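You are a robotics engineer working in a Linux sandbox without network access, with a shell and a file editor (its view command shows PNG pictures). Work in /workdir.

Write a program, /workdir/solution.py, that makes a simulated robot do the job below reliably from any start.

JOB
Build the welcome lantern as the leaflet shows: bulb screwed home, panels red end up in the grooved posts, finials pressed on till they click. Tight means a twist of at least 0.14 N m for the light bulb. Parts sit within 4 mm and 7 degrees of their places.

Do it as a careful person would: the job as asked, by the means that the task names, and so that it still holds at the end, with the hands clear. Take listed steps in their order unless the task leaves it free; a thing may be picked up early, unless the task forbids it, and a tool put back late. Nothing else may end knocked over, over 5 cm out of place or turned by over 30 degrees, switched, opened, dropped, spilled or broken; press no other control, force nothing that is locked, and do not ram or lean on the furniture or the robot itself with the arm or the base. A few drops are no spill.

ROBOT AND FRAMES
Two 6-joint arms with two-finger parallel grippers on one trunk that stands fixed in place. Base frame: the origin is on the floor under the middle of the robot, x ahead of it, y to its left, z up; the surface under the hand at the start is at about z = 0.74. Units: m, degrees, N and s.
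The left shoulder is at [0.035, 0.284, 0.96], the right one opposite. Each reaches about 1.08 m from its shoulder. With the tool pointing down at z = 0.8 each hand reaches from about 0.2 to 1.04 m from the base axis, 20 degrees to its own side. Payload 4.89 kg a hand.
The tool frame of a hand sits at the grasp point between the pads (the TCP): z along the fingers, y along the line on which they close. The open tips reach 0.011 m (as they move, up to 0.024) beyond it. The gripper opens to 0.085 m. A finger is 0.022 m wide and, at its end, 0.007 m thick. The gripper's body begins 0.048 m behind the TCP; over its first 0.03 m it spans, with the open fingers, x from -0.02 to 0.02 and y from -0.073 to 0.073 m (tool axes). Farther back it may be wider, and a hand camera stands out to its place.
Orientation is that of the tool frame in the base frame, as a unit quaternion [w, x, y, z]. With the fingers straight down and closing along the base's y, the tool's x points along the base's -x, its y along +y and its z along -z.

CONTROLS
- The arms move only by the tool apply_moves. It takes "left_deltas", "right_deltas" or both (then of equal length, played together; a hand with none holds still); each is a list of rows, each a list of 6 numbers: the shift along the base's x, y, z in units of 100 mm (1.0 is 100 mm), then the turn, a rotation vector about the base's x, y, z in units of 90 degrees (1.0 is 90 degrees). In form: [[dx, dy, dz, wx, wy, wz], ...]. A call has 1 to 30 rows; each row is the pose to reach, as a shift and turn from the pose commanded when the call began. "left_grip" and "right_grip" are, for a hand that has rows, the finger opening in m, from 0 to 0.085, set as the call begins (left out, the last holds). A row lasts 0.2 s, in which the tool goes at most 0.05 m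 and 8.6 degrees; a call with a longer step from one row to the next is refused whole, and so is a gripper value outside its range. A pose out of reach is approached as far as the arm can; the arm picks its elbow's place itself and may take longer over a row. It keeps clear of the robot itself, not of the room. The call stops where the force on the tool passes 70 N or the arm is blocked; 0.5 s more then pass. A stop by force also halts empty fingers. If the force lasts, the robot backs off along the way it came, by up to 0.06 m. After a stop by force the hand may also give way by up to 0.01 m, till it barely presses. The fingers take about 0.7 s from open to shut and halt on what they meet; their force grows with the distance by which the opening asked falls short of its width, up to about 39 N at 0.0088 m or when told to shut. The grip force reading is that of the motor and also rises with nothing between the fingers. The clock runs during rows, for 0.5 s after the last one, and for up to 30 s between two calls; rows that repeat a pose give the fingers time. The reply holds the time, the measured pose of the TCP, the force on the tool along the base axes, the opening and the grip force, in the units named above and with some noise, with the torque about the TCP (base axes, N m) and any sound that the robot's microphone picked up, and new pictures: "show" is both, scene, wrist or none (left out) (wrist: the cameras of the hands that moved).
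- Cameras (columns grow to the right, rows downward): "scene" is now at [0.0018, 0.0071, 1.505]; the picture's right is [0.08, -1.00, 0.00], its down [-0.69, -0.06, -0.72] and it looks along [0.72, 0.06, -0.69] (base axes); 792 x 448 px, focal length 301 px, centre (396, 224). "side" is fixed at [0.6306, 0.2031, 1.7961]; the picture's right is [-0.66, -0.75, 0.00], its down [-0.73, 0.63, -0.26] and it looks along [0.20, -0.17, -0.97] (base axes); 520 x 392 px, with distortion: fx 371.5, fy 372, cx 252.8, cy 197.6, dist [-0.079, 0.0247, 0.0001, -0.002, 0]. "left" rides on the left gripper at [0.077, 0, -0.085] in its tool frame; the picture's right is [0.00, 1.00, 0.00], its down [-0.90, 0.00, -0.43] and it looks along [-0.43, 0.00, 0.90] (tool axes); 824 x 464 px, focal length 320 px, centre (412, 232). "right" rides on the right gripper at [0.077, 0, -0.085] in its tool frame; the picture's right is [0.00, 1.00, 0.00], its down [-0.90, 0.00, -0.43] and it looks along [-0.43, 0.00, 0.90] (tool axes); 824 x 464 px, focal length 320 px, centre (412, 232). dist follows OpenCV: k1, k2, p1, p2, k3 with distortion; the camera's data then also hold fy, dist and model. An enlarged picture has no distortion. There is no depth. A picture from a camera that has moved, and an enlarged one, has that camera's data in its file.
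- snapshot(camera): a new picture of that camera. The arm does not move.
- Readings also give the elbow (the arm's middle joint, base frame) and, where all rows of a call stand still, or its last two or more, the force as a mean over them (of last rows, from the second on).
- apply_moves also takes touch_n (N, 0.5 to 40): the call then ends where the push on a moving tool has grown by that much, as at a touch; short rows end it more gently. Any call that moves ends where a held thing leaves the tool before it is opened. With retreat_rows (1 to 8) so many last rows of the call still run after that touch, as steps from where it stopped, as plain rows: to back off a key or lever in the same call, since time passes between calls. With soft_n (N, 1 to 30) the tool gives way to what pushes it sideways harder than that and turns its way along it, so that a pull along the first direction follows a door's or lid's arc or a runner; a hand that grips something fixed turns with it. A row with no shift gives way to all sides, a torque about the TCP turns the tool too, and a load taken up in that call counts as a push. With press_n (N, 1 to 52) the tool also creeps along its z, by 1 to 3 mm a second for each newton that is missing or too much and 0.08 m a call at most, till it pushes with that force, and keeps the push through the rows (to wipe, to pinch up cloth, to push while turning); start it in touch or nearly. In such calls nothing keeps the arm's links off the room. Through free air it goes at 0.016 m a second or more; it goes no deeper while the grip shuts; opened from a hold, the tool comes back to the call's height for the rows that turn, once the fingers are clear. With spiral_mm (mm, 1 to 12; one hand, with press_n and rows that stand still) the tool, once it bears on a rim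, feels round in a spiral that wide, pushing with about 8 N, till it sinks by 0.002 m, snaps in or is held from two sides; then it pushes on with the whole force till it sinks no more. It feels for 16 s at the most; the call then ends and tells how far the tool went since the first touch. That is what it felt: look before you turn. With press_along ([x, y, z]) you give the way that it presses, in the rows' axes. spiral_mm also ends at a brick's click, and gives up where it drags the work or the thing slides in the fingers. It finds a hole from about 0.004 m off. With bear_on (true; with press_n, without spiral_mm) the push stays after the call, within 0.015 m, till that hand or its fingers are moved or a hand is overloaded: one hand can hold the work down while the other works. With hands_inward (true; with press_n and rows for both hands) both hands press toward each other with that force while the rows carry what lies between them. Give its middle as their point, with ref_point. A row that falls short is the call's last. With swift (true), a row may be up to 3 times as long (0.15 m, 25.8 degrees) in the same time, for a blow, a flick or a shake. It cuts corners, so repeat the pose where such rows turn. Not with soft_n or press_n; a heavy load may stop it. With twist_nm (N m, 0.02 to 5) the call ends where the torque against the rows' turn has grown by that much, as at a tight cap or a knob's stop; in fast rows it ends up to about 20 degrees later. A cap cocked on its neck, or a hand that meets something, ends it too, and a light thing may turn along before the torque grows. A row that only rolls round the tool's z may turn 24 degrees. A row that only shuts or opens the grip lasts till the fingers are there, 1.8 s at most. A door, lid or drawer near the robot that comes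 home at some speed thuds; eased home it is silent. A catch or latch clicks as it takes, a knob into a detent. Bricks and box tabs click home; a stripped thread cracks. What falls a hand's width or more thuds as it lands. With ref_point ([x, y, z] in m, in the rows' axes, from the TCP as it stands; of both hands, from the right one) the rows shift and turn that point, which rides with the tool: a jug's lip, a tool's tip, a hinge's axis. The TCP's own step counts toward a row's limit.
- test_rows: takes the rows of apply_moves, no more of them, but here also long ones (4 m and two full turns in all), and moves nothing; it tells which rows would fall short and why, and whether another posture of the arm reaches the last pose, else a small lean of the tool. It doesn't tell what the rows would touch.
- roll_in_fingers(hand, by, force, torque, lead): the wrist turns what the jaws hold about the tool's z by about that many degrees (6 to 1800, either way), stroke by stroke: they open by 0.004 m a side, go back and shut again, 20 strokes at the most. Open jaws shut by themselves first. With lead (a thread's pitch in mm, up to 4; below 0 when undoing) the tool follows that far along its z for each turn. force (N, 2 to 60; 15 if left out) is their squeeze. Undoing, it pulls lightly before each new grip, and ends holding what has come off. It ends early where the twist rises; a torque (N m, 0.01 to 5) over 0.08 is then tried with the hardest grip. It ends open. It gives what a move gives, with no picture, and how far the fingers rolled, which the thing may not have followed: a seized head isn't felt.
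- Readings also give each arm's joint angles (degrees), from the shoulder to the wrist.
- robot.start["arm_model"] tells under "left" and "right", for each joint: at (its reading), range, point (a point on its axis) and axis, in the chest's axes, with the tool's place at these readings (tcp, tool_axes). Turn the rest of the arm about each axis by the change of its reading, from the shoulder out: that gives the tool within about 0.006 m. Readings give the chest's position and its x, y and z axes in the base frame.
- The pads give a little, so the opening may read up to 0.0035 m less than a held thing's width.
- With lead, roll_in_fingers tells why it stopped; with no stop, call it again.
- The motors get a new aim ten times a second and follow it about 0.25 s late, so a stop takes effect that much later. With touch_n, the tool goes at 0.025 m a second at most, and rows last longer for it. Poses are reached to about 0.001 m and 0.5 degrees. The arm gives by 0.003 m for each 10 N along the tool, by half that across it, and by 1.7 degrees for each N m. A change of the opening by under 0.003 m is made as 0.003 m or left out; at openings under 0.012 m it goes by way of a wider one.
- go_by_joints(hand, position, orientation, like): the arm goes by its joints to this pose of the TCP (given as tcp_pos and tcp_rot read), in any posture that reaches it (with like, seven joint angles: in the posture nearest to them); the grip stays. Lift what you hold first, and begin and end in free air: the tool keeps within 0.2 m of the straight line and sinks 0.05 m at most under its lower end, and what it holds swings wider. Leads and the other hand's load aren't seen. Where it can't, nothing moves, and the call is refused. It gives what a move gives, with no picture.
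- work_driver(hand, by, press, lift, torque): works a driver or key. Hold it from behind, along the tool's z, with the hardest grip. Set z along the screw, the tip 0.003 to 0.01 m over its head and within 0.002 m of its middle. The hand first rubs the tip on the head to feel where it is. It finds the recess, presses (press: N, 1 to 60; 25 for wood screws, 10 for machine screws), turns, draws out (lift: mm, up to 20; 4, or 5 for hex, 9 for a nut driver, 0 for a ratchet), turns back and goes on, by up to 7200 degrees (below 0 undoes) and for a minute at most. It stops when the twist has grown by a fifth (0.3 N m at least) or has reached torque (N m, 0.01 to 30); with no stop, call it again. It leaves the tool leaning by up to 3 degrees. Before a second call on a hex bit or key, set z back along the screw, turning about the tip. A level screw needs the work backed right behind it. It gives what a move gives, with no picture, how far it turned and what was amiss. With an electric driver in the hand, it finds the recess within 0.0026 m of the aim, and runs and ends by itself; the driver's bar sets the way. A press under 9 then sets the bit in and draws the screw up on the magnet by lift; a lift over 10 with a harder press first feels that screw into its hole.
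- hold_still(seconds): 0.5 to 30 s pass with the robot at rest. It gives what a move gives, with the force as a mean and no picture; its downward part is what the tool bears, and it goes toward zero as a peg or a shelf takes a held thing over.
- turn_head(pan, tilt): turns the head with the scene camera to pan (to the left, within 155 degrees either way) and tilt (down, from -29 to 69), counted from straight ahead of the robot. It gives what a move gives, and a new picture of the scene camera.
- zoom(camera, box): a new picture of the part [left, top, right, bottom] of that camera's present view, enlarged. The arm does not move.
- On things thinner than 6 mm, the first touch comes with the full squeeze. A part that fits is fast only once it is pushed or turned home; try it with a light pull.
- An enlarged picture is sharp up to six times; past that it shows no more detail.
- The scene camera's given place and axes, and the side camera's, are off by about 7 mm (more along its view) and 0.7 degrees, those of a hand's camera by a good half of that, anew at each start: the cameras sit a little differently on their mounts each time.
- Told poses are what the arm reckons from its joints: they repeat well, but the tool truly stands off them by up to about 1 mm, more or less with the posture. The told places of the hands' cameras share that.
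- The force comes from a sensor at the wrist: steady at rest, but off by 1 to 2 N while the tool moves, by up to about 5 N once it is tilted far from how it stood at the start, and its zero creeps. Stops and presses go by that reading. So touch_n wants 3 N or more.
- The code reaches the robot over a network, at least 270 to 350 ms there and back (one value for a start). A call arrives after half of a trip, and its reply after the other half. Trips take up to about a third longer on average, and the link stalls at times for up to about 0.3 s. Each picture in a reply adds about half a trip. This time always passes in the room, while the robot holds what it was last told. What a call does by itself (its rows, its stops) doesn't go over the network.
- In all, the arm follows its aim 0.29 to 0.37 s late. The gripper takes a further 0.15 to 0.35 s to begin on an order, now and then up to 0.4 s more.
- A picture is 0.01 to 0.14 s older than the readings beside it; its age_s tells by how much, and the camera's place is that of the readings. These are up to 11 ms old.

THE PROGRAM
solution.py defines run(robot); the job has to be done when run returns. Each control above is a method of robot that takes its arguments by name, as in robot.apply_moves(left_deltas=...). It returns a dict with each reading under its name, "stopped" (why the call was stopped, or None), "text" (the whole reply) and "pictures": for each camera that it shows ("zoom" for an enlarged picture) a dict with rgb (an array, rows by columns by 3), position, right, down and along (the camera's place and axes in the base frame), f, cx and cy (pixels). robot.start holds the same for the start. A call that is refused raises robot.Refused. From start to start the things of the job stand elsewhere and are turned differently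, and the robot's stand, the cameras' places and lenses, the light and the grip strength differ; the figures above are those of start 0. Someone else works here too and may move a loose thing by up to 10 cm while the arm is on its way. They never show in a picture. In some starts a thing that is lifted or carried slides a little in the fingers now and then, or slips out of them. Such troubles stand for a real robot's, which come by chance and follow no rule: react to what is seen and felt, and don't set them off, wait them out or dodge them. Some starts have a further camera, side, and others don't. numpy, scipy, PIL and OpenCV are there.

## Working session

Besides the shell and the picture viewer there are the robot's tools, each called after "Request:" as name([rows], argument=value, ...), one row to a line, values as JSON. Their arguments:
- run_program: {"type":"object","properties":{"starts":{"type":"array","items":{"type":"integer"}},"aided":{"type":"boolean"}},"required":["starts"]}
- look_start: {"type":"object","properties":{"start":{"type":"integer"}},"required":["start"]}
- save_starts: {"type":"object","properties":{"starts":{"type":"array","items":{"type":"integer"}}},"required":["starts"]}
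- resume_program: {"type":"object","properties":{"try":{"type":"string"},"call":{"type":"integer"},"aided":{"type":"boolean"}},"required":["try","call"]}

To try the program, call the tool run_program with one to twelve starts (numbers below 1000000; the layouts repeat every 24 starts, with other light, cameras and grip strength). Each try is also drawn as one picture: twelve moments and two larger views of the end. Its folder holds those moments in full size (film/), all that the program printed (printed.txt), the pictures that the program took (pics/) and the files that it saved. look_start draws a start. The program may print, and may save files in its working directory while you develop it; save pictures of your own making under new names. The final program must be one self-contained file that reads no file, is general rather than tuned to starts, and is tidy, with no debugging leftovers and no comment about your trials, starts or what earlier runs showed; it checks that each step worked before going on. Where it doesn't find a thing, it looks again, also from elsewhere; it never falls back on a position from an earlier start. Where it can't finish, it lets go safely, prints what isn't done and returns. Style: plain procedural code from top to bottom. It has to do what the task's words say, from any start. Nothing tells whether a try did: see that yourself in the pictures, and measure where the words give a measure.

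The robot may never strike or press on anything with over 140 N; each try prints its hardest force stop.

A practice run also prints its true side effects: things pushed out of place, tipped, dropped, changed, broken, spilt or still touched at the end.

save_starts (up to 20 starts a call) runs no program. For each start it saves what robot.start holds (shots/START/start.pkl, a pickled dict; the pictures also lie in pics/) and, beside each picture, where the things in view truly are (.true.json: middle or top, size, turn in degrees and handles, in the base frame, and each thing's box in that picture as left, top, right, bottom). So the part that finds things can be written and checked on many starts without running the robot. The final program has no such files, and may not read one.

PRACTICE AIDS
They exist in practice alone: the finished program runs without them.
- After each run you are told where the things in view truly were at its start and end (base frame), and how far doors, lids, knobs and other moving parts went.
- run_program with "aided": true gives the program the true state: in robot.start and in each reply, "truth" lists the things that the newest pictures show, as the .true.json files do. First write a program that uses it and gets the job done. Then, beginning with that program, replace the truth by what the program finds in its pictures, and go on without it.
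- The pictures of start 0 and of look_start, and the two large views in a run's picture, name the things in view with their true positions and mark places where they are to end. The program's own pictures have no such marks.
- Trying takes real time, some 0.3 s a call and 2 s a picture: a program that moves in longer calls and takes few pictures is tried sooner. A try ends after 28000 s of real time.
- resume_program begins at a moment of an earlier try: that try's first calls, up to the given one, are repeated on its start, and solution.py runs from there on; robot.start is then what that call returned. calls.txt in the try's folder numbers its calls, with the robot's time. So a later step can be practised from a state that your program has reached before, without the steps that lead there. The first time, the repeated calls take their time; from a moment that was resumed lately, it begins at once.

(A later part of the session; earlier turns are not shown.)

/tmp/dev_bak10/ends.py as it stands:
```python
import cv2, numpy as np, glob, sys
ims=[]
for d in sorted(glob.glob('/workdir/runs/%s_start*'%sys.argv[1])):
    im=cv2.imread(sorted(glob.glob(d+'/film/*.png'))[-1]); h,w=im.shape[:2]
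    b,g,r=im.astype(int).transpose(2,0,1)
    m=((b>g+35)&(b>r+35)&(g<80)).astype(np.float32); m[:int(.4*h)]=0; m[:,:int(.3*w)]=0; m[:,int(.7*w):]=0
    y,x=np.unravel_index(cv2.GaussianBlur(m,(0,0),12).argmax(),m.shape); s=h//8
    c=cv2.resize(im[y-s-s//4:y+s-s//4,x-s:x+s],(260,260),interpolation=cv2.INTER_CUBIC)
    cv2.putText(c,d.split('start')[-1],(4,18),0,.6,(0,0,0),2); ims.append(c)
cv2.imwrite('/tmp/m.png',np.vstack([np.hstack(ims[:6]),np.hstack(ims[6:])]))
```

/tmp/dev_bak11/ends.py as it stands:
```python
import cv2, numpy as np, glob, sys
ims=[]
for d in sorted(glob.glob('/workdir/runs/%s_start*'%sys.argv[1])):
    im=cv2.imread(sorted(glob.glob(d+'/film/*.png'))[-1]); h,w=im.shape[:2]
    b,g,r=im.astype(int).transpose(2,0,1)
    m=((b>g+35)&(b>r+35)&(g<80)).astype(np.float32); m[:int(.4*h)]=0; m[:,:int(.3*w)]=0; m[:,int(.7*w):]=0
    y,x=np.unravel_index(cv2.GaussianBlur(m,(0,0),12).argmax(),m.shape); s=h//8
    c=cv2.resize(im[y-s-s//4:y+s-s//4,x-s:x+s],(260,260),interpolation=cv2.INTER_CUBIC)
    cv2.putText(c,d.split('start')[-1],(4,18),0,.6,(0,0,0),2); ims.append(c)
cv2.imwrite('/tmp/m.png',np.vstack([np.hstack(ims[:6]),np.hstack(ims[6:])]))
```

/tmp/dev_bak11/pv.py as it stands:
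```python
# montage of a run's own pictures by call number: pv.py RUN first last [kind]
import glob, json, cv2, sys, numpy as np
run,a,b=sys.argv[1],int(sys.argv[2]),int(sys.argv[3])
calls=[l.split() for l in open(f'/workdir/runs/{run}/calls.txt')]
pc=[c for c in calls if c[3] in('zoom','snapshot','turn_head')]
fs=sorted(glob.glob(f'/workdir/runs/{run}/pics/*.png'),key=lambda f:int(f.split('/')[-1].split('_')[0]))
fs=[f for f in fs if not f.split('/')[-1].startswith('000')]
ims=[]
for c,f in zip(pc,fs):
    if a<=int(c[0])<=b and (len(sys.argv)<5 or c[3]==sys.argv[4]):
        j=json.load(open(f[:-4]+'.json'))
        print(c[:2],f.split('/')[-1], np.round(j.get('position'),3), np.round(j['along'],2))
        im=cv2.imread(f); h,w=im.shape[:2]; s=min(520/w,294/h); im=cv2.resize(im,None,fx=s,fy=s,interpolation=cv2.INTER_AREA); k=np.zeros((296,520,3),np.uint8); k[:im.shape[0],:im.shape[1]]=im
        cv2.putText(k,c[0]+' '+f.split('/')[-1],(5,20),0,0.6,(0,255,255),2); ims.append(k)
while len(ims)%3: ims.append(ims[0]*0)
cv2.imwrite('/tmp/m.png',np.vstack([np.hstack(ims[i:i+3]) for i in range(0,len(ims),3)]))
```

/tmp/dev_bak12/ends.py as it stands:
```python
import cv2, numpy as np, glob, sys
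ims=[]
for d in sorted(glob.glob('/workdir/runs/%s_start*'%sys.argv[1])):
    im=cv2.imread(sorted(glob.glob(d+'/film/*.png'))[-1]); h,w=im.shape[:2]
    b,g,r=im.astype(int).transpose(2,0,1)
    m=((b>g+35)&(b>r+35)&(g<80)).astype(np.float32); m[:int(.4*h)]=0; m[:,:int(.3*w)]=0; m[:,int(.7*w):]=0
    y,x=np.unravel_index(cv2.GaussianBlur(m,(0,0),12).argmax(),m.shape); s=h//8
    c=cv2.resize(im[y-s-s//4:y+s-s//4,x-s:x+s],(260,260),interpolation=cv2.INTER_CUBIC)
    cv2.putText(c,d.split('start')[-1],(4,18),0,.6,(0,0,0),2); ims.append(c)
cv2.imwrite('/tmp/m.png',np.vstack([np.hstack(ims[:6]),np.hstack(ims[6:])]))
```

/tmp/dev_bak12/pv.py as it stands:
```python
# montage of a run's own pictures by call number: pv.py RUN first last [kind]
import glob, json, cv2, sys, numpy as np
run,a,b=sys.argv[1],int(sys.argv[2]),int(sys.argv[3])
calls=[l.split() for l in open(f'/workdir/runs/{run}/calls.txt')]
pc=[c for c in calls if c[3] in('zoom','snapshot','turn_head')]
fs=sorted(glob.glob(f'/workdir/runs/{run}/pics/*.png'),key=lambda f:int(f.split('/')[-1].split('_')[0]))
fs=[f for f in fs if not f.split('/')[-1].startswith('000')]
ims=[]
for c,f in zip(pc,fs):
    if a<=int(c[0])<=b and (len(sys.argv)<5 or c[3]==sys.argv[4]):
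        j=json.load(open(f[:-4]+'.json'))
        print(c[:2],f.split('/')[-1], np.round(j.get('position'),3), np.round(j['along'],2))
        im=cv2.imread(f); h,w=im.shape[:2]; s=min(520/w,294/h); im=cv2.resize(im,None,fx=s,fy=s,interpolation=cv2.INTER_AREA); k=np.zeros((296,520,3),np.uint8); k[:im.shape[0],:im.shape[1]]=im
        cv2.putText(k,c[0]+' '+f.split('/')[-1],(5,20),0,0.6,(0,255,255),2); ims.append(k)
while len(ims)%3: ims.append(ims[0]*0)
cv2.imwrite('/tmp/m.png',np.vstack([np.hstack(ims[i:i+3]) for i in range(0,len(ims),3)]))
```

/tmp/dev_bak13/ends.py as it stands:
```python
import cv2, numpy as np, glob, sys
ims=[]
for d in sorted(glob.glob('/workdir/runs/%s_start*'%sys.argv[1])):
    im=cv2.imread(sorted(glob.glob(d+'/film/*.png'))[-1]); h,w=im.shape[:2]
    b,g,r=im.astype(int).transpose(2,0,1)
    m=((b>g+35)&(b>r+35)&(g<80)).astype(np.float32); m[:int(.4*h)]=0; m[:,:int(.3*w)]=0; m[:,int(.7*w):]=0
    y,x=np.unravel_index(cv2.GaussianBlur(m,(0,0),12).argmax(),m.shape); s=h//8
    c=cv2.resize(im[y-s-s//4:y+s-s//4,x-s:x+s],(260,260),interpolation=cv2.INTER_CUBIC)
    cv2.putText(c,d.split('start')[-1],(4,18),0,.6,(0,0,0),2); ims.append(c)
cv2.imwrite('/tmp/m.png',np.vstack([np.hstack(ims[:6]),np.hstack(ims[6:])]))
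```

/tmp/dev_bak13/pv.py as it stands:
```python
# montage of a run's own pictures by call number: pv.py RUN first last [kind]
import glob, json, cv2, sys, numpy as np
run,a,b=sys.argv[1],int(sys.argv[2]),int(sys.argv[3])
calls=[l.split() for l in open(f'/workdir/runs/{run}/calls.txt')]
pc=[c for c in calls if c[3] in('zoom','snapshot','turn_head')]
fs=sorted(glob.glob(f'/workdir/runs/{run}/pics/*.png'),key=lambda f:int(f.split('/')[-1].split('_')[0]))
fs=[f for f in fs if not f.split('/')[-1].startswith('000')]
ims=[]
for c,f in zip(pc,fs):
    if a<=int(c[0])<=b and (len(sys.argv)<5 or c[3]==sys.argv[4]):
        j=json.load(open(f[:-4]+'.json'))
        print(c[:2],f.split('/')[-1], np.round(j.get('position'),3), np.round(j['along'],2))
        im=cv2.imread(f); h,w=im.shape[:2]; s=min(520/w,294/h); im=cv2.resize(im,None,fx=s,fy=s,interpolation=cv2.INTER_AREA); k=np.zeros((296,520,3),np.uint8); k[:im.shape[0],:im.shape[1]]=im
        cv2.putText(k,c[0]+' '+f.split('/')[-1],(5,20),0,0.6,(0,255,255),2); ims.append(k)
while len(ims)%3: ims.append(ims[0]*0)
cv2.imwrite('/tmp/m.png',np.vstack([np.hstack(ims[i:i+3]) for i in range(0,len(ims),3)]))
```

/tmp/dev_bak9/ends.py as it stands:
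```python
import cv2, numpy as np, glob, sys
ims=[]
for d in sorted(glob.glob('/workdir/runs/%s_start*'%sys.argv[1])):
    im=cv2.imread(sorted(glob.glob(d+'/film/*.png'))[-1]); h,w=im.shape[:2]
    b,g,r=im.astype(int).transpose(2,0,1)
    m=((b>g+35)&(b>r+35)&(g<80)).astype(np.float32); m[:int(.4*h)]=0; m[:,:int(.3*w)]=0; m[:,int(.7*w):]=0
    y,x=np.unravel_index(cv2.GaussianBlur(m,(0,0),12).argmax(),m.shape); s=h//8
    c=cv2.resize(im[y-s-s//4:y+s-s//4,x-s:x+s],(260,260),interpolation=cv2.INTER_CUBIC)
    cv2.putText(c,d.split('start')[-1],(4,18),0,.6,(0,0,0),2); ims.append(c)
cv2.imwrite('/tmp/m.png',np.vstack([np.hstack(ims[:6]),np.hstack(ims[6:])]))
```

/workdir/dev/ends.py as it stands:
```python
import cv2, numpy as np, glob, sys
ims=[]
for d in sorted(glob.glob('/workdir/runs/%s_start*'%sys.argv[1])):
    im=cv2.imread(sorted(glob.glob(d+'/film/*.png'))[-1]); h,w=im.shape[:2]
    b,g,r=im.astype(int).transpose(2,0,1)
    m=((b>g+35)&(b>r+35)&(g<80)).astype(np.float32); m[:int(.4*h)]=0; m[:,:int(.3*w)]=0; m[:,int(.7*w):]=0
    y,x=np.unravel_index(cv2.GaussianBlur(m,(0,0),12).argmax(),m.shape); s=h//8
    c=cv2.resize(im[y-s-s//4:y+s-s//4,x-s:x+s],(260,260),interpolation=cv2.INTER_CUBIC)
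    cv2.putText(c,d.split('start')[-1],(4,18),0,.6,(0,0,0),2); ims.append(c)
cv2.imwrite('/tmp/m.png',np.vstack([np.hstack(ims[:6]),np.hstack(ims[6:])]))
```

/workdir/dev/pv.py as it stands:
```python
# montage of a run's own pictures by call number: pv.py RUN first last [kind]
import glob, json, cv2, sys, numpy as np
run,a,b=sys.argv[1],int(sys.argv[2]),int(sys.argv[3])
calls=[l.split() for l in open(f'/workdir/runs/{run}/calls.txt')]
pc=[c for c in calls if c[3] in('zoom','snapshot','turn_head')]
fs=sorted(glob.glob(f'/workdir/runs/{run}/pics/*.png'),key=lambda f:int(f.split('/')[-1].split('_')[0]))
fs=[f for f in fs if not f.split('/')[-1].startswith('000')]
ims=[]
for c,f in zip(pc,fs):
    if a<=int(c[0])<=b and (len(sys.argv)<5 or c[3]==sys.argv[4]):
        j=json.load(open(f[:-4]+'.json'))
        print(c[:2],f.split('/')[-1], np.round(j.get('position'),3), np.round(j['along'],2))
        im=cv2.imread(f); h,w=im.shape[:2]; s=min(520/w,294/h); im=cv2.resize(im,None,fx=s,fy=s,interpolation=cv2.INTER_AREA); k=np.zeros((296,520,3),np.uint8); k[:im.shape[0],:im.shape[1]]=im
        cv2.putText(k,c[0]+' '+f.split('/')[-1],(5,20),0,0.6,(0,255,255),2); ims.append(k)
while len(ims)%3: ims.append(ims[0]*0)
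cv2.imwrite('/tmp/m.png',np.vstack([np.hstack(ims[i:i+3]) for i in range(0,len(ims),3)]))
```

Request:
run_program(starts=[288,289,290,291,292,293,294,295,296,297,298,299])

```text
start 288: the program ran to its end; ended at 2192 s after 844 calls; force stops 0; side effects: none; picture: runs/073_start288/film.png
truly, at the start (base frame, m): lantern base middle [0.751, -0.001, 0.768], turned -118.0 degrees; brass ring middle [0.634, -0.237, 0.747], turned -141.0 degrees; grooved post middle [0.871, 0.448, 0.828], turned -89.0 degrees; silk panel middle [0.863, -0.199, 0.809], turned -2.0 degrees; grooved post middle [0.872, 0.398, 0.828], turned 1.0 degrees; silk panel middle [0.861, -0.249, 0.809], turned -2.0 degrees; grooved post middle [0.873, 0.348, 0.828], turned -89.0 degrees; silk panel middle [0.859, -0.298, 0.809], turned -2.0 degrees; grooved post middle [0.874, 0.298, 0.828], turned 91.0 degrees; silk panel middle [0.857, -0.343, 0.809], turned -2.0 degrees; top frame middle [0.695, 0.281, 0.758], turned -96.0 degrees; light bulb middle [0.933, 0.158, 0.756], turned 88.0 degrees; brass finial middle [0.726, 0.149, 0.749], turned -85.0 degrees; brass finial middle [1.037, 0.008, 0.749], turned 134.0 degrees; brass finial middle [0.651, -0.135, 0.749], turned -126.0 degrees; brass finial middle [0.64, -0.329, 0.749], turned -75.0 degrees
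truly, at the end (base frame, m): lantern base middle [0.709, -0.001, 0.768], turned -130.0 degrees; brass ring middle [0.71, -0.001, 0.777], turned -87.0 degrees; grooved post middle [0.717, -0.078, 0.836], turned 51.0 degrees; silk panel middle [0.668, 0.035, 0.834], turned 51.0 degrees; grooved post middle [0.632, -0.008, 0.836], turned -39.0 degrees; silk panel middle [0.674, -0.043, 0.834], turned -40.0 degrees; grooved post middle [0.787, 0.007, 0.836], turned 140.0 degrees; silk panel middle [0.751, -0.035, 0.834], turned 51.0 degrees; grooved post middle [0.702, 0.077, 0.836], turned -130.0 degrees; silk panel middle [0.744, 0.042, 0.834], turned -39.0 degrees; top frame middle [0.71, 0.0, 0.904], turned -130.0 degrees; light bulb middle [0.709, -0.001, 0.815], turned 154.0 degrees; brass finial middle [0.632, -0.008, 0.921], turned -176.0 degrees; brass finial middle [0.702, 0.077, 0.921], turned 83.0 degrees; brass finial middle [0.787, 0.007, 0.921], turned -128.0 degrees; brass finial middle [0.717, -0.078, 0.921], turned -161.0 degrees
post 4: the post slipped out of the fingers
post 4: the post slipped out of the fingers
post 4: the post does not go into its place
The lantern is built.

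start 289: the program ran to its end; ended at 1704 s after 676 calls; force stops 0; side effects: none; picture: runs/073_start289/film.png
truly, at the start (base frame, m): lantern base middle [0.868, 0.058, 0.768], turned -9.0 degrees; brass ring middle [0.676, 0.11, 0.747], turned 85.0 degrees; grooved post middle [0.952, 0.393, 0.828], turned -114.0 degrees; silk panel middle [0.894, -0.173, 0.809], turned 9.0 degrees; grooved post middle [0.932, 0.347, 0.828], turned -24.0 degrees; silk panel middle [0.902, -0.223, 0.809], turned 9.0 degrees; grooved post middle [0.912, 0.301, 0.828], turned -114.0 degrees; silk panel middle [0.909, -0.272, 0.809], turned 9.0 degrees; grooved post middle [0.891, 0.255, 0.828], turned 66.0 degrees; silk panel middle [0.916, -0.316, 0.809], turned 9.0 degrees; top frame middle [0.713, 0.255, 0.758], turned -84.0 degrees; light bulb middle [0.718, -0.021, 0.756], turned -147.0 degrees; brass finial middle [0.758, -0.218, 0.749], turned -74.0 degrees; brass finial middle [0.611, -0.099, 0.749], turned 18.0 degrees; brass finial middle [0.616, -0.236, 0.752], turned -110.0 degrees; brass finial middle [0.778, -0.279, 0.749], turned 76.0 degrees
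truly, at the end (base frame, m): lantern base middle [0.709, 0.0, 0.768], turned -10.0 degrees; brass ring middle [0.71, 0.0, 0.777], turned 126.0 degrees; grooved post middle [0.754, -0.063, 0.836], turned 81.0 degrees; silk panel middle [0.701, -0.055, 0.834], turned -10.0 degrees; grooved post middle [0.665, 0.063, 0.836], turned -100.0 degrees; silk panel middle [0.656, 0.01, 0.834], turned 80.0 degrees; grooved post middle [0.773, 0.045, 0.836], turned 171.0 degrees; silk panel middle [0.763, -0.009, 0.834], turned 80.0 degrees; grooved post middle [0.646, -0.045, 0.836], turned -9.0 degrees; silk panel middle [0.719, 0.054, 0.834], turned -10.0 degrees; top frame middle [0.709, 0.001, 0.904], turned -100.0 degrees; light bulb middle [0.709, 0.0, 0.815], turned 32.0 degrees; brass finial middle [0.646, -0.045, 0.921], turned -158.0 degrees; brass finial middle [0.665, 0.063, 0.921], turned 122.0 degrees; brass finial middle [0.773, 0.045, 0.921], turned -83.0 degrees; brass finial middle [0.754, -0.063, 0.921], turned -159.0 degrees
The lantern is built.

start 290: the program ran to its end; ended at 1535 s after 630 calls; force stops 0; side effects: none; picture: runs/073_start290/film.png
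truly, at the start (base frame, m): lantern base middle [0.849, 0.062, 0.768], turned -171.0 degrees; brass ring middle [0.825, 0.29, 0.747], turned 91.0 degrees; grooved post middle [0.926, 0.453, 0.828], turned -93.0 degrees; silk panel middle [0.853, -0.148, 0.809], turned 1.0 degrees; grooved post middle [0.923, 0.403, 0.828], turned -3.0 degrees; silk panel middle [0.855, -0.198, 0.809], turned 1.0 degrees; grooved post middle [0.921, 0.353, 0.828], turned -93.0 degrees; silk panel middle [0.856, -0.248, 0.809], turned 1.0 degrees; grooved post middle [0.918, 0.303, 0.828], turned 87.0 degrees; silk panel middle [0.857, -0.292, 0.809], turned 1.0 degrees; top frame middle [0.703, 0.362, 0.758], turned -87.0 degrees; light bulb middle [0.755, 0.238, 0.756], turned 44.0 degrees; brass finial middle [0.789, -0.076, 0.749], turned 0.0 degrees; brass finial middle [0.97, -0.058, 0.749], turned 4.0 degrees; brass finial middle [0.667, -0.207, 0.752], turned -73.0 degrees; brass finial middle [0.752, -0.221, 0.749], turned 58.0 degrees
truly, at the end (base frame, m): lantern base middle [0.71, 0.0, 0.768], turned -174.0 degrees; brass ring middle [0.711, 0.0, 0.777], turned 52.0 degrees; grooved post middle [0.662, -0.061, 0.836], turned 5.0 degrees; silk panel middle [0.716, -0.055, 0.834], turned 7.0 degrees; grooved post middle [0.771, -0.049, 0.836], turned 96.0 degrees; silk panel middle [0.704, 0.054, 0.834], turned 6.0 degrees; grooved post middle [0.759, 0.06, 0.836], turned -174.0 degrees; silk panel middle [0.764, 0.006, 0.834], turned 96.0 degrees; grooved post middle [0.649, 0.048, 0.836], turned -84.0 degrees; silk panel middle [0.656, -0.006, 0.834], turned 96.0 degrees; top frame middle [0.71, 0.001, 0.904], turned -83.0 degrees; light bulb middle [0.71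, 0.0, 0.815], turned 152.0 degrees; brass finial middle [0.662, -0.061, 0.921], turned -5.0 degrees; brass finial middle [0.649, 0.048, 0.921], turned 164.0 degrees; brass finial middle [0.759, 0.06, 0.921], turned -40.0 degrees; brass finial middle [0.771, -0.049, 0.921], turned -157.0 degrees
The lantern is built.

start 291: the program ran to its end; ended at 1638 s after 646 calls; force stops 0; side effects: none; picture: runs/073_start291/film.png
truly, at the start (base frame, m): lantern base middle [0.839, 0.02, 0.768], turned 170.0 degrees; brass ring middle [0.706, -0.078, 0.747], turned -104.0 degrees; grooved post middle [0.878, 0.361, 0.828], turned -87.0 degrees; silk panel middle [0.931, -0.25, 0.809], turned 8.0 degrees; grooved post middle [0.881, 0.311, 0.828], turned 3.0 degrees; silk panel middle [0.937, -0.299, 0.809], turned 8.0 degrees; grooved post middle [0.884, 0.261, 0.828], turned -87.0 degrees; silk panel middle [0.944, -0.349, 0.809], turned 8.0 degrees; grooved post middle [0.886, 0.211, 0.828], turned 93.0 degrees; silk panel middle [0.95, -0.393, 0.809], turned 8.0 degrees; top frame middle [0.723, 0.235, 0.758], turned -104.0 degrees; light bulb middle [0.966, 0.157, 0.756], turned -159.0 degrees; brass finial middle [0.868, -0.123, 0.749], turned 61.0 degrees; brass finial middle [0.998, -0.129, 0.749], turned 3.0 degrees; brass finial middle [0.696, -0.212, 0.752], turned -90.0 degrees; brass finial middle [0.67, -0.395, 0.749], turned -37.0 degrees
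truly, at the end (base frame, m): lantern base middle [0.709, -0.001, 0.768], turned 169.0 degrees; brass ring middle [0.709, -0.001, 0.777], turned -96.0 degrees; grooved post middle [0.645, -0.044, 0.836], turned -12.0 degrees; silk panel middle [0.698, -0.055, 0.834], turned -12.0 degrees; grooved post middle [0.752, -0.065, 0.836], turned 78.0 degrees; silk panel middle [0.763, -0.011, 0.834], turned 78.0 degrees; grooved post middle [0.773, 0.043, 0.836], turned 168.0 degrees; silk panel middle [0.72, 0.054, 0.834], turned -11.0 degrees; grooved post middle [0.666, 0.064, 0.836], turned -101.0 degrees; silk panel middle [0.655, 0.01, 0.834], turned 79.0 degrees; top frame middle [0.71, 0.0, 0.904], turned -102.0 degrees; light bulb middle [0.709, -0.001, 0.815], turned 66.0 degrees; brass finial middle [0.752, -0.065, 0.921], turned -135.0 degrees; brass finial middle [0.645, -0.043, 0.921], turned -42.0 degrees; brass finial middle [0.666, 0.064, 0.921], turned -60.0 degrees; brass finial middle [0.773, 0.043, 0.921], turned -161.0 degrees
finial 1: the finial is not where it was seen
The lantern is built.

start 292: the program ran to its end; ended at 1692 s after 647 calls; force stops 0; side effects: none; picture: runs/073_start292/film.png
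truly, at the start (base frame, m): lantern base middle [0.814, -0.089, 0.768], turned -73.0 degrees; brass ring middle [0.677, -0.294, 0.747], turned 33.0 degrees; grooved post middle [0.862, 0.286, 0.828], turned -90.0 degrees; silk panel middle [0.943, -0.307, 0.809], turned -22.0 degrees; grooved post middle [0.862, 0.236, 0.828], turned 0.0 degrees; silk panel middle [0.924, -0.354, 0.809], turned -22.0 degrees; grooved post middle [0.862, 0.186, 0.828], turned -90.0 degrees; silk panel middle [0.905, -0.4, 0.809], turned -22.0 degrees; grooved post middle [0.862, 0.136, 0.828], turned 90.0 degrees; silk panel middle [0.888, -0.441, 0.809], turned -22.0 degrees; top frame middle [0.672, 0.142, 0.758], turned -95.0 degrees; light bulb middle [0.981, 0.132, 0.756], turned -16.0 degrees; brass finial middle [0.745, -0.231, 0.749], turned -61.0 degrees; brass finial middle [0.666, -0.068, 0.749], turned -42.0 degrees; brass finial middle [0.69, -0.236, 0.752], turned -91.0 degrees; brass finial middle [0.632, -0.448, 0.749], turned 174.0 degrees
truly, at the end (base frame, m): lantern base middle [0.71, -0.06, 0.768], turned -82.0 degrees; brass ring middle [0.71, -0.059, 0.777], turned 30.0 degrees; grooved post middle [0.647, -0.013, 0.836], turned -82.0 degrees; silk panel middle [0.656, -0.067, 0.834], turned 98.0 degrees; grooved post middle [0.756, 0.003, 0.836], turned -172.0 degrees; silk panel middle [0.718, -0.114, 0.834], turned 8.0 degrees; grooved post middle [0.772, -0.106, 0.836], turned 99.0 degrees; silk panel middle [0.702, -0.006, 0.834], turned 9.0 degrees; grooved post middle [0.664, -0.122, 0.836], turned 8.0 degrees; silk panel middle [0.763, -0.051, 0.834], turned 98.0 degrees; top frame middle [0.709, -0.059, 0.904], turned -82.0 degrees; light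 bulb middle [0.71, -0.06, 0.815], turned 136.0 degrees; brass finial middle [0.664, -0.122, 0.921], turned 22.0 degrees; brass finial middle [0.756, 0.003, 0.921], turned 175.0 degrees; brass finial middle [0.772, -0.106, 0.921], turned -77.0 degrees; brass finial middle [0.647, -0.013, 0.921], turned 141.0 degrees
finial 1: the finial is not where it was seen
The lantern is built.

start 293: the program ran to its end; ended at 1483 s after 596 calls; force stops 0; side effects: none; picture: runs/073_start293/film.png
truly, at the start (base frame, m): lantern base middle [0.718, 0.118, 0.768], turned -84.0 degrees; brass ring middle [0.607, 0.375, 0.747], turned 5.0 degrees; grooved post middle [0.904, 0.436, 0.828], turned -84.0 degrees; silk panel middle [0.889, -0.069, 0.809], turned -12.0 degrees; grooved post middle [0.91, 0.386, 0.828], turned 6.0 degrees; silk panel middle [0.878, -0.118, 0.809], turned -12.0 degrees; grooved post middle [0.915, 0.336, 0.828], turned -84.0 degrees; silk panel middle [0.868, -0.167, 0.809], turned -12.0 degrees; grooved post middle [0.92, 0.286, 0.828], turned 96.0 degrees; silk panel middle [0.858, -0.21, 0.809], turned -12.0 degrees; top frame middle [0.759, 0.327, 0.758], turned -76.0 degrees; light bulb middle [0.889, 0.059, 0.756], turned -43.0 degrees; brass finial middle [0.904, 0.162, 0.749], turned -101.0 degrees; brass finial middle [0.99, 0.132, 0.749], turned -75.0 degrees; brass finial middle [0.674, -0.041, 0.749], turned 157.0 degrees; brass finial middle [0.783, -0.32, 0.749], turned -10.0 degrees
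truly, at the end (base frame, m): lantern base middle [0.71, 0.0, 0.768], turned -84.0 degrees; brass ring middle [0.71, 0.0, 0.777], turned -6.0 degrees; grooved post middle [0.771, -0.048, 0.836], turned 97.0 degrees; silk panel middle [0.716, -0.055, 0.834], turned 7.0 degrees; grooved post middle [0.65, 0.048, 0.836], turned -83.0 degrees; silk panel middle [0.704, 0.054, 0.834], turned 7.0 degrees; grooved post middle [0.759, 0.061, 0.836], turned -173.0 degrees; silk panel middle [0.656, -0.006, 0.834], turned 96.0 degrees; grooved post middle [0.662, -0.061, 0.836], turned 6.0 degrees; silk panel middle [0.766, 0.006, 0.834], turned 96.0 degrees; top frame middle [0.711, 0.0, 0.904], turned -83.0 degrees; light bulb middle [0.71, 0.0, 0.815], turned 136.0 degrees; brass finial middle [0.65, 0.048, 0.921], turned 154.0 degrees; brass finial middle [0.771, -0.048, 0.921], turned 154.0 degrees; brass finial middle [0.759, 0.061, 0.921], turned -52.0 degrees; brass finial middle [0.662, -0.061, 0.921], turned -38.0 degrees
The lantern is built.

start 294: the program ran to its end; ended at 1890 s after 735 calls; force stops 0; side effects: none; picture: runs/073_start294/film.png
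truly, at the start (base frame, m): lantern base middle [0.893, -0.014, 0.768], turned 148.0 degrees; brass ring middle [0.734, -0.095, 0.747], turned -12.0 degrees; grooved post middle [0.908, 0.452, 0.828], turned -96.0 degrees; silk panel middle [0.944, -0.213, 0.809], turned -40.0 degrees; grooved post middle [0.903, 0.402, 0.828], turned -6.0 degrees; silk panel middle [0.912, -0.252, 0.809], turned -40.0 degrees; grooved post middle [0.898, 0.352, 0.828], turned -96.0 degrees; silk panel middle [0.88, -0.29, 0.809], turned -40.0 degrees; grooved post middle [0.892, 0.302, 0.828], turned 84.0 degrees; silk panel middle [0.851, -0.324, 0.809], turned -40.0 degrees; top frame middle [0.725, 0.209, 0.758], turned -88.0 degrees; light bulb middle [0.956, 0.275, 0.762], turned 15.0 degrees; brass finial middle [0.702, 0.053, 0.749], turned 68.0 degrees; brass finial middle [0.611, -0.006, 0.749], turned -63.0 degrees; brass finial middle [0.642, -0.249, 0.752], turned -62.0 degrees; brass finial middle [0.712, -0.397, 0.749], turned -155.0 degrees
truly, at the end (base frame, m): lantern base middle [0.711, 0.001, 0.768], turned 148.0 degrees; brass ring middle [0.71, 0.001, 0.777], turned -1.0 degrees; grooved post middle [0.729, -0.075, 0.836], turned 58.0 degrees; silk panel middle [0.757, -0.028, 0.834], turned 58.0 degrees; grooved post middle [0.635, -0.017, 0.836], turned -31.0 degrees; silk panel middle [0.739, 0.047, 0.834], turned -32.0 degrees; grooved post middle [0.693, 0.077, 0.836], turned -123.0 degrees; silk panel middle [0.682, -0.046, 0.834], turned -32.0 degrees; grooved post middle [0.786, 0.019, 0.836], turned 148.0 degrees; silk panel middle [0.664, 0.03, 0.834], turned 59.0 degrees; top frame middle [0.711, 0.001, 0.904], turned -122.0 degrees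; light bulb middle [0.711, 0.001, 0.815], turned 178.0 degrees; brass finial middle [0.693, 0.077, 0.921], turned 14.0 degrees; brass finial middle [0.635, -0.017, 0.921], turned 49.0 degrees; brass finial middle [0.729, -0.075, 0.921], turned -42.0 degrees; brass finial middle [0.786, 0.019, 0.921], turned -161.0 degrees
bulb: the fingers did not close on the bulb
The lantern is built.

start 295: the program ran to its end; ended at 1636 s after 634 calls; force stops 0; side effects: none; picture: runs/073_start295/film.png
truly, at the start (base frame, m): lantern base middle [0.814, -0.088, 0.768], turned 111.0 degrees; brass ring middle [0.682, -0.231, 0.747], turned 75.0 degrees; grooved post middle [0.958, 0.327, 0.828], turned -94.0 degrees; silk panel middle [0.924, -0.279, 0.809], turned -13.0 degrees; grooved post middle [0.955, 0.277, 0.828], turned -4.0 degrees; silk panel middle [0.913, -0.328, 0.809], turned -13.0 degrees; grooved post middle [0.951, 0.227, 0.828], turned -94.0 degrees; silk panel middle [0.902, -0.377, 0.809], turned -13.0 degrees; grooved post middle [0.948, 0.178, 0.828], turned 86.0 degrees; silk panel middle [0.892, -0.42, 0.809], turned -13.0 degrees; top frame middle [0.69, 0.23, 0.758], turned -63.0 degrees; light bulb middle [0.67, 0.056, 0.756], turned -57.0 degrees; brass finial middle [0.775, -0.221, 0.749], turned 123.0 degrees; brass finial middle [0.955, -0.035, 0.749], turned 165.0 degrees; brass finial middle [0.621, -0.215, 0.752], turned -59.0 degrees; brass finial middle [0.748, -0.357, 0.749], turned 0.0 degrees
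truly, at the end (base frame, m): lantern base middle [0.709, 0.001, 0.768], turned 100.0 degrees; brass ring middle [0.709, 0.001, 0.777], turned 55.0 degrees; grooved post middle [0.645, 0.046, 0.836], turned -80.0 degrees; silk panel middle [0.762, 0.01, 0.834], turned 100.0 degrees; grooved post middle [0.753, 0.065, 0.836], turned -169.0 degrees; silk panel middle [0.699, 0.055, 0.834], turned 10.0 degrees; grooved post middle [0.772, -0.043, 0.836], turned 100.0 degrees; silk panel middle [0.718, -0.053, 0.834], turned 10.0 degrees; grooved post middle [0.665, -0.063, 0.836], turned 10.0 degrees; silk panel middle [0.656, -0.009, 0.834], turned 100.0 degrees; top frame middle [0.709, 0.002, 0.904], turned -80.0 degrees; light bulb middle [0.709, 0.001, 0.815], turned 41.0 degrees; brass finial middle [0.645, 0.046, 0.921], turned 146.0 degrees; brass finial middle [0.665, -0.063, 0.921], turned -93.0 degrees; brass finial middle [0.772, -0.043, 0.921], turned -37.0 degrees; brass finial middle [0.753, 0.065, 0.921], turned -64.0 degrees
The lantern is built.

start 296: the program ran to its end; ended at 1564 s after 611 calls; force stops 0; side effects: none; picture: runs/073_start296/film.png
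truly, at the start (base frame, m): lantern base middle [0.874, 0.068, 0.768], turned -100.0 degrees; brass ring middle [0.845, -0.127, 0.747], turned -66.0 degrees; grooved post middle [0.907, 0.423, 0.828], turned -85.0 degrees; silk panel middle [0.888, -0.232, 0.809], turned 17.0 degrees; grooved post middle [0.912, 0.373, 0.828], turned 5.0 degrees; silk panel middle [0.902, -0.28, 0.809], turned 17.0 degrees; grooved post middle [0.916, 0.323, 0.828], turned -85.0 degrees; silk panel middle [0.917, -0.328, 0.809], turned 17.0 degrees; grooved post middle [0.921, 0.273, 0.828], turned 95.0 degrees; silk panel middle [0.93, -0.37, 0.809], turned 17.0 degrees; top frame middle [0.692, 0.278, 0.758], turned -117.0 degrees; light bulb middle [0.679, 0.105, 0.756], turned 20.0 degrees; brass finial middle [0.766, -0.159, 0.749], turned -25.0 degrees; brass finial middle [0.646, -0.041, 0.749], turned 47.0 degrees; brass finial middle [0.778, -0.253, 0.749], turned -11.0 degrees; brass finial middle [0.788, -0.406, 0.749], turned -74.0 degrees
truly, at the end (base frame, m): lantern base middle [0.711, 0.0, 0.768], turned -101.0 degrees; brass ring middle [0.711, 0.0, 0.777], turned -72.0 degrees; grooved post middle [0.646, -0.043, 0.836], turned -11.0 degrees; silk panel middle [0.7, -0.054, 0.834], turned -11.0 degrees; grooved post middle [0.667, 0.065, 0.836], turned -102.0 degrees; silk panel middle [0.656, 0.012, 0.834], turned 79.0 degrees; grooved post middle [0.775, 0.043, 0.836], turned 169.0 degrees; silk panel middle [0.722, 0.054, 0.834], turned -11.0 degrees; grooved post middle [0.754, -0.065, 0.836], turned 79.0 degrees; silk panel middle [0.764, -0.01, 0.834], turned 79.0 degrees; top frame middle [0.711, 0.0, 0.904], turned -101.0 degrees; light bulb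 middle [0.711, 0.0, 0.815], turned 48.0 degrees; brass finial middle [0.754, -0.065, 0.921], turned -162.0 degrees; brass finial middle [0.667, 0.065, 0.921], turned 2.0 degrees; brass finial middle [0.775, 0.043, 0.921], turned -155.0 degrees; brass finial middle [0.646, -0.043, 0.921], turned -149.0 degrees
The lantern is built.

start 297: the program ran to its end; ended at 1521 s after 606 calls; force stops 0; side effects: none; picture: runs/073_start297/film.png
truly, at the start (base frame, m): lantern base middle [0.844, -0.065, 0.768], turned -102.0 degrees; brass ring middle [0.635, -0.26, 0.747], turned -80.0 degrees; grooved post middle [0.88, 0.351, 0.828], turned -92.0 degrees; silk panel middle [0.863, -0.262, 0.809], turned 0.0 degrees; grooved post middle [0.878, 0.301, 0.828], turned -2.0 degrees; silk panel middle [0.864, -0.312, 0.809], turned 0.0 degrees; grooved post middle [0.876, 0.251, 0.828], turned -92.0 degrees; silk panel middle [0.864, -0.362, 0.809], turned 0.0 degrees; grooved post middle [0.874, 0.201, 0.828], turned 88.0 degrees; silk panel middle [0.864, -0.407, 0.809], turned 0.0 degrees; top frame middle [0.702, 0.204, 0.758], turned -106.0 degrees; light bulb middle [1.003, 0.096, 0.756], turned 78.0 degrees; brass finial middle [0.928, -0.182, 0.749], turned 84.0 degrees; brass finial middle [0.7, -0.13, 0.749], turned -161.0 degrees; brass finial middle [0.706, -0.344, 0.749], turned -165.0 degrees; brass finial middle [0.748, -0.388, 0.749], turned -100.0 degrees
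truly, at the end (base frame, m): lantern base middle [0.71, -0.009, 0.768], turned -100.0 degrees; brass ring middle [0.711, -0.009, 0.777], turned -90.0 degrees; grooved post middle [0.647, -0.054, 0.836], turned -9.0 degrees; silk panel middle [0.701, -0.063, 0.834], turned -10.0 degrees; grooved post middle [0.755, -0.073, 0.836], turned 79.0 degrees; silk panel middle [0.655, 0.001, 0.834], turned 80.0 degrees; grooved post middle [0.774, 0.035, 0.836], turned 170.0 degrees; silk panel middle [0.719, 0.044, 0.834], turned -10.0 degrees; grooved post middle [0.666, 0.054, 0.836], turned -100.0 degrees; silk panel middle [0.764, -0.019, 0.834], turned 80.0 degrees; top frame middle [0.71, -0.009, 0.904], turned -100.0 degrees; light bulb middle [0.71, -0.009, 0.815], turned -174.0 degrees; brass finial middle [0.755, -0.073, 0.921], turned -157.0 degrees; brass finial middle [0.666, 0.054, 0.921], turned 157.0 degrees; brass finial middle [0.774, 0.035, 0.921], turned -160.0 degrees; brass finial middle [0.647, -0.054, 0.921], turned -160.0 degrees
The lantern is built.

start 298: the program ran to its end; ended at 1547 s after 595 calls; force stops 0; side effects: none; picture: runs/073_start298/film.png
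truly, at the start (base frame, m): lantern base middle [0.809, -0.04, 0.768], turned 32.0 degrees; brass ring middle [0.787, -0.195, 0.747], turned -36.0 degrees; grooved post middle [0.89, 0.316, 0.828], turned -83.0 degrees; silk panel middle [0.899, -0.291, 0.809], turned -1.0 degrees; grooved post middle [0.897, 0.266, 0.828], turned 7.0 degrees; silk panel middle [0.898, -0.341, 0.809], turned -1.0 degrees; grooved post middle [0.903, 0.216, 0.828], turned -83.0 degrees; silk panel middle [0.897, -0.391, 0.809], turned -1.0 degrees; grooved post middle [0.909, 0.167, 0.828], turned 97.0 degrees; silk panel middle [0.896, -0.436, 0.809], turned -1.0 degrees; top frame middle [0.695, 0.173, 0.758], turned -98.0 degrees; light bulb middle [0.988, 0.041, 0.756], turned 79.0 degrees; brass finial middle [0.667, -0.014, 0.749], turned 76.0 degrees; brass finial middle [0.704, -0.228, 0.749], turned 139.0 degrees; brass finial middle [0.678, -0.291, 0.749], turned 38.0 degrees; brass finial middle [0.723, -0.508, 0.749], turned -94.0 degrees
truly, at the end (base frame, m): lantern base middle [0.71, -0.029, 0.768], turned 23.0 degrees; brass ring middle [0.711, -0.029, 0.777], turned -31.0 degrees; grooved post middle [0.638, -0.001, 0.836], turned -66.0 degrees; silk panel middle [0.732, -0.079, 0.834], turned 23.0 degrees; grooved post middle [0.783, -0.058, 0.836], turned 114.0 degrees; silk panel middle [0.688, 0.021, 0.834], turned 23.0 degrees; grooved post middle [0.739, 0.043, 0.836], turned -157.0 degrees; silk panel middle [0.659, -0.052, 0.834], turned -66.0 degrees; grooved post middle [0.682, -0.101, 0.836], turned 24.0 degrees; silk panel middle [0.76, -0.007, 0.834], turned -67.0 degrees; top frame middle [0.711, -0.028, 0.904], turned -157.0 degrees; light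 bulb middle [0.71, -0.029, 0.815], turned -5.0 degrees; brass finial middle [0.682, -0.101, 0.921], turned -1.0 degrees; brass finial middle [0.638, -0.001, 0.921], turned 161.0 degrees; brass finial middle [0.783, -0.058, 0.921], turned -156.0 degrees; brass finial middle [0.739, 0.043, 0.921], turned -160.0 degrees
The lantern is built.

start 299: the program ran to its end; ended at 1950 s after 718 calls; force stops 0; side effects: none; picture: runs/073_start299/film.png
truly, at the start (base frame, m): lantern base middle [0.859, 0.147, 0.768], turned -151.0 degrees; brass ring middle [0.896, -0.006, 0.747], turned 103.0 degrees; grooved post middle [0.925, 0.523, 0.828], turned -107.0 degrees; silk panel middle [0.874, -0.098, 0.809], turned -4.0 degrees; grooved post middle [0.91, 0.475, 0.828], turned -17.0 degrees; silk panel middle [0.871, -0.148, 0.809], turned -4.0 degrees; grooved post middle [0.895, 0.428, 0.828], turned -107.0 degrees; silk panel middle [0.867, -0.198, 0.809], turned -4.0 degrees; grooved post middle [0.88, 0.38, 0.828], turned 73.0 degrees; silk panel middle [0.864, -0.242, 0.809], turned -4.0 degrees; top frame middle [0.708, 0.419, 0.758], turned -67.0 degrees; light bulb middle [0.669, 0.203, 0.756], turned -124.0 degrees; brass finial middle [0.606, 0.004, 0.749], turned 151.0 degrees; brass finial middle [0.715, 0.035, 0.749], turned -53.0 degrees; brass finial middle [0.705, -0.139, 0.749], turned 178.0 degrees; brass finial middle [1.006, -0.302, 0.749], turned -112.0 degrees
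truly, at the end (base frame, m): lantern base middle [0.709, -0.001, 0.768], turned -156.0 degrees; brass ring middle [0.71, -0.001, 0.777], turned 115.0 degrees; grooved post middle [0.782, -0.028, 0.836], turned 115.0 degrees; silk panel middle [0.659, -0.025, 0.834], turned -66.0 degrees; grooved post middle [0.637, 0.026, 0.836], turned -65.0 degrees; silk panel middle [0.733, -0.052, 0.834], turned 24.0 degrees; grooved post middle [0.737, 0.071, 0.836], turned -156.0 degrees; silk panel middle [0.76, 0.021, 0.834], turned -65.0 degrees; grooved post middle [0.682, -0.074, 0.836], turned 24.0 degrees; silk panel middle [0.687, 0.049, 0.834], turned 25.0 degrees; top frame middle [0.71, -0.001, 0.904], turned -155.0 degrees; light bulb middle [0.709, -0.001, 0.815], turned 178.0 degrees; brass finial middle [0.782, -0.028, 0.921], turned 150.0 degrees; brass finial middle [0.737, 0.071, 0.921], turned 141.0 degrees; brass finial middle [0.637, 0.026, 0.921], turned -150.0 degrees; brass finial middle [0.682, -0.074, 0.921], turned 128.0 degrees
base: the base is not where it was seen
finial 4: the finial slipped out of the fingers
The lantern is built.
```

```bash
cd /workdir && python3 dev/ends.py 073
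```

```text
(no output)
```

View /tmp/m.png

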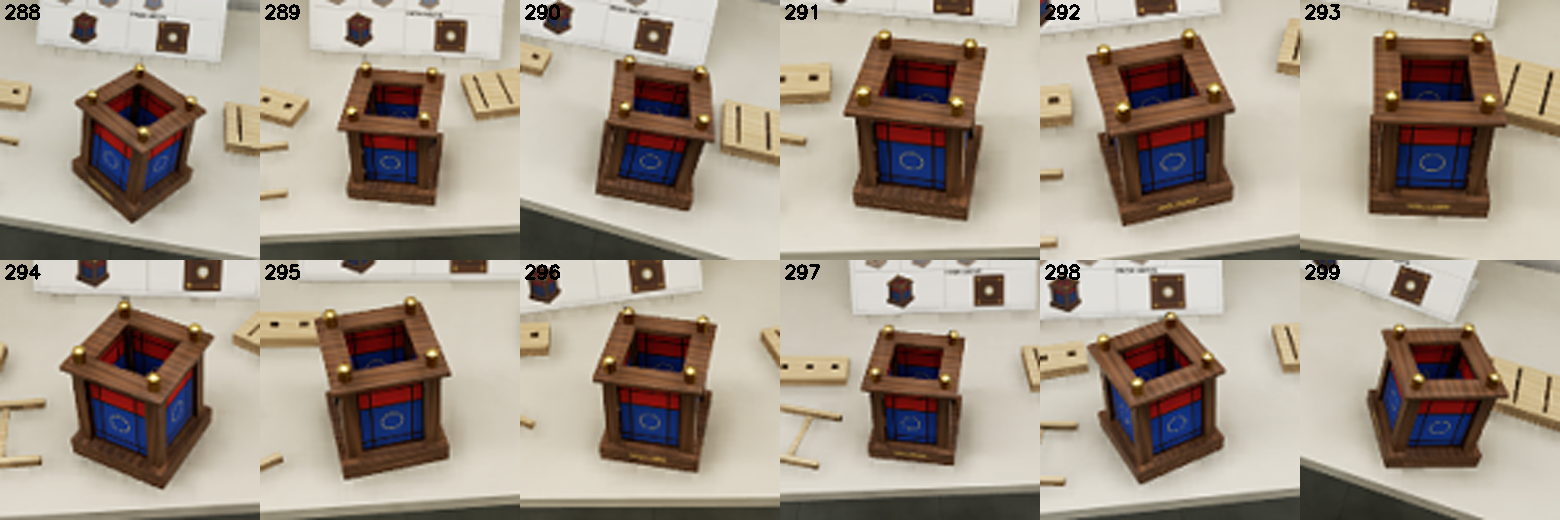

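```bash
cd /workdir && for s in 291 292 288 299 294; do echo -n "$s: "; awk '$4=="snapshot"{printf "%s ", $1}' runs/073_start$s/calls.txt; echo; done
```

```text
291: 3 5 7 10 12 14 469 471 473 476 478 480 
292: 3 5 7 10 12 14 452 454 456 459 461 463 
288: 3 5 7 10 12 14 275 277 279 282 284 286 307 309 311 314 316 318 416 418 420 423 425 427 
299: 3 5 7 10 12 14 87 89 91 94 96 98 643 645 647 650 652 654 
294: 3 5 7 10 12 14 164 166 168 171 173 175 
```

```bash
cd /workdir && python3 dev/pv.py 073_start291 460 488 zoom && cp /tmp/m.png /tmp/m1.png && python3 dev/pv.py 073_start292 443 471 zoom && python3 -c "
import cv2,numpy as np
cv2.imwrite('/tmp/m.png',np.vstack([cv2.imread('/tmp/m1.png'),cv2.imread('/tmp/m.png')]))"
```

```text
['461', '1177.3'] 512_zoom.png [ 0.87  -0.117  0.964] [ 0.08 -0.21 -0.98]
['463', '1183.8'] 514_zoom.png [ 0.824 -0.249  0.917] [ 0.27  0.72 -0.64]
['465', '1192.1'] 516_zoom.png [ 0.835 -0.184  0.906] [ 0.22  0.4  -0.89]
['483', '1261.5'] 535_zoom.png [ 0.695 -0.213  0.963] [ 0.21  0.04 -0.98]
['485', '1266.5'] 537_zoom.png [ 0.698 -0.379  0.883] [ 0.    0.9  -0.44]
['487', '1272.3'] 539_zoom.png [ 0.62  -0.213  0.902] [ 0.43  0.01 -0.9 ]
['444', '1160.5'] 494_zoom.png [ 0.743 -0.233  0.964] [ 0.21 -0.03 -0.98]
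['446', '1165.7'] 496_zoom.png [ 0.687 -0.39   0.883] [ 0.31  0.84 -0.45]
['448', '1173.0'] 498_zoom.png [ 0.714 -0.178  0.906] [ 0.15 -0.27 -0.95]
['466', '1242.9'] 517_zoom.png [ 0.686 -0.237  0.963] [ 0.21 -0.04 -0.98]
['468', '1248.0'] 519_zoom.png [ 0.633 -0.392  0.883] [ 0.31  0.84 -0.45]
['470', '1253.3'] 521_zoom.png [ 0.613 -0.238  0.902] [ 0.43  0.   -0.9 ]
```

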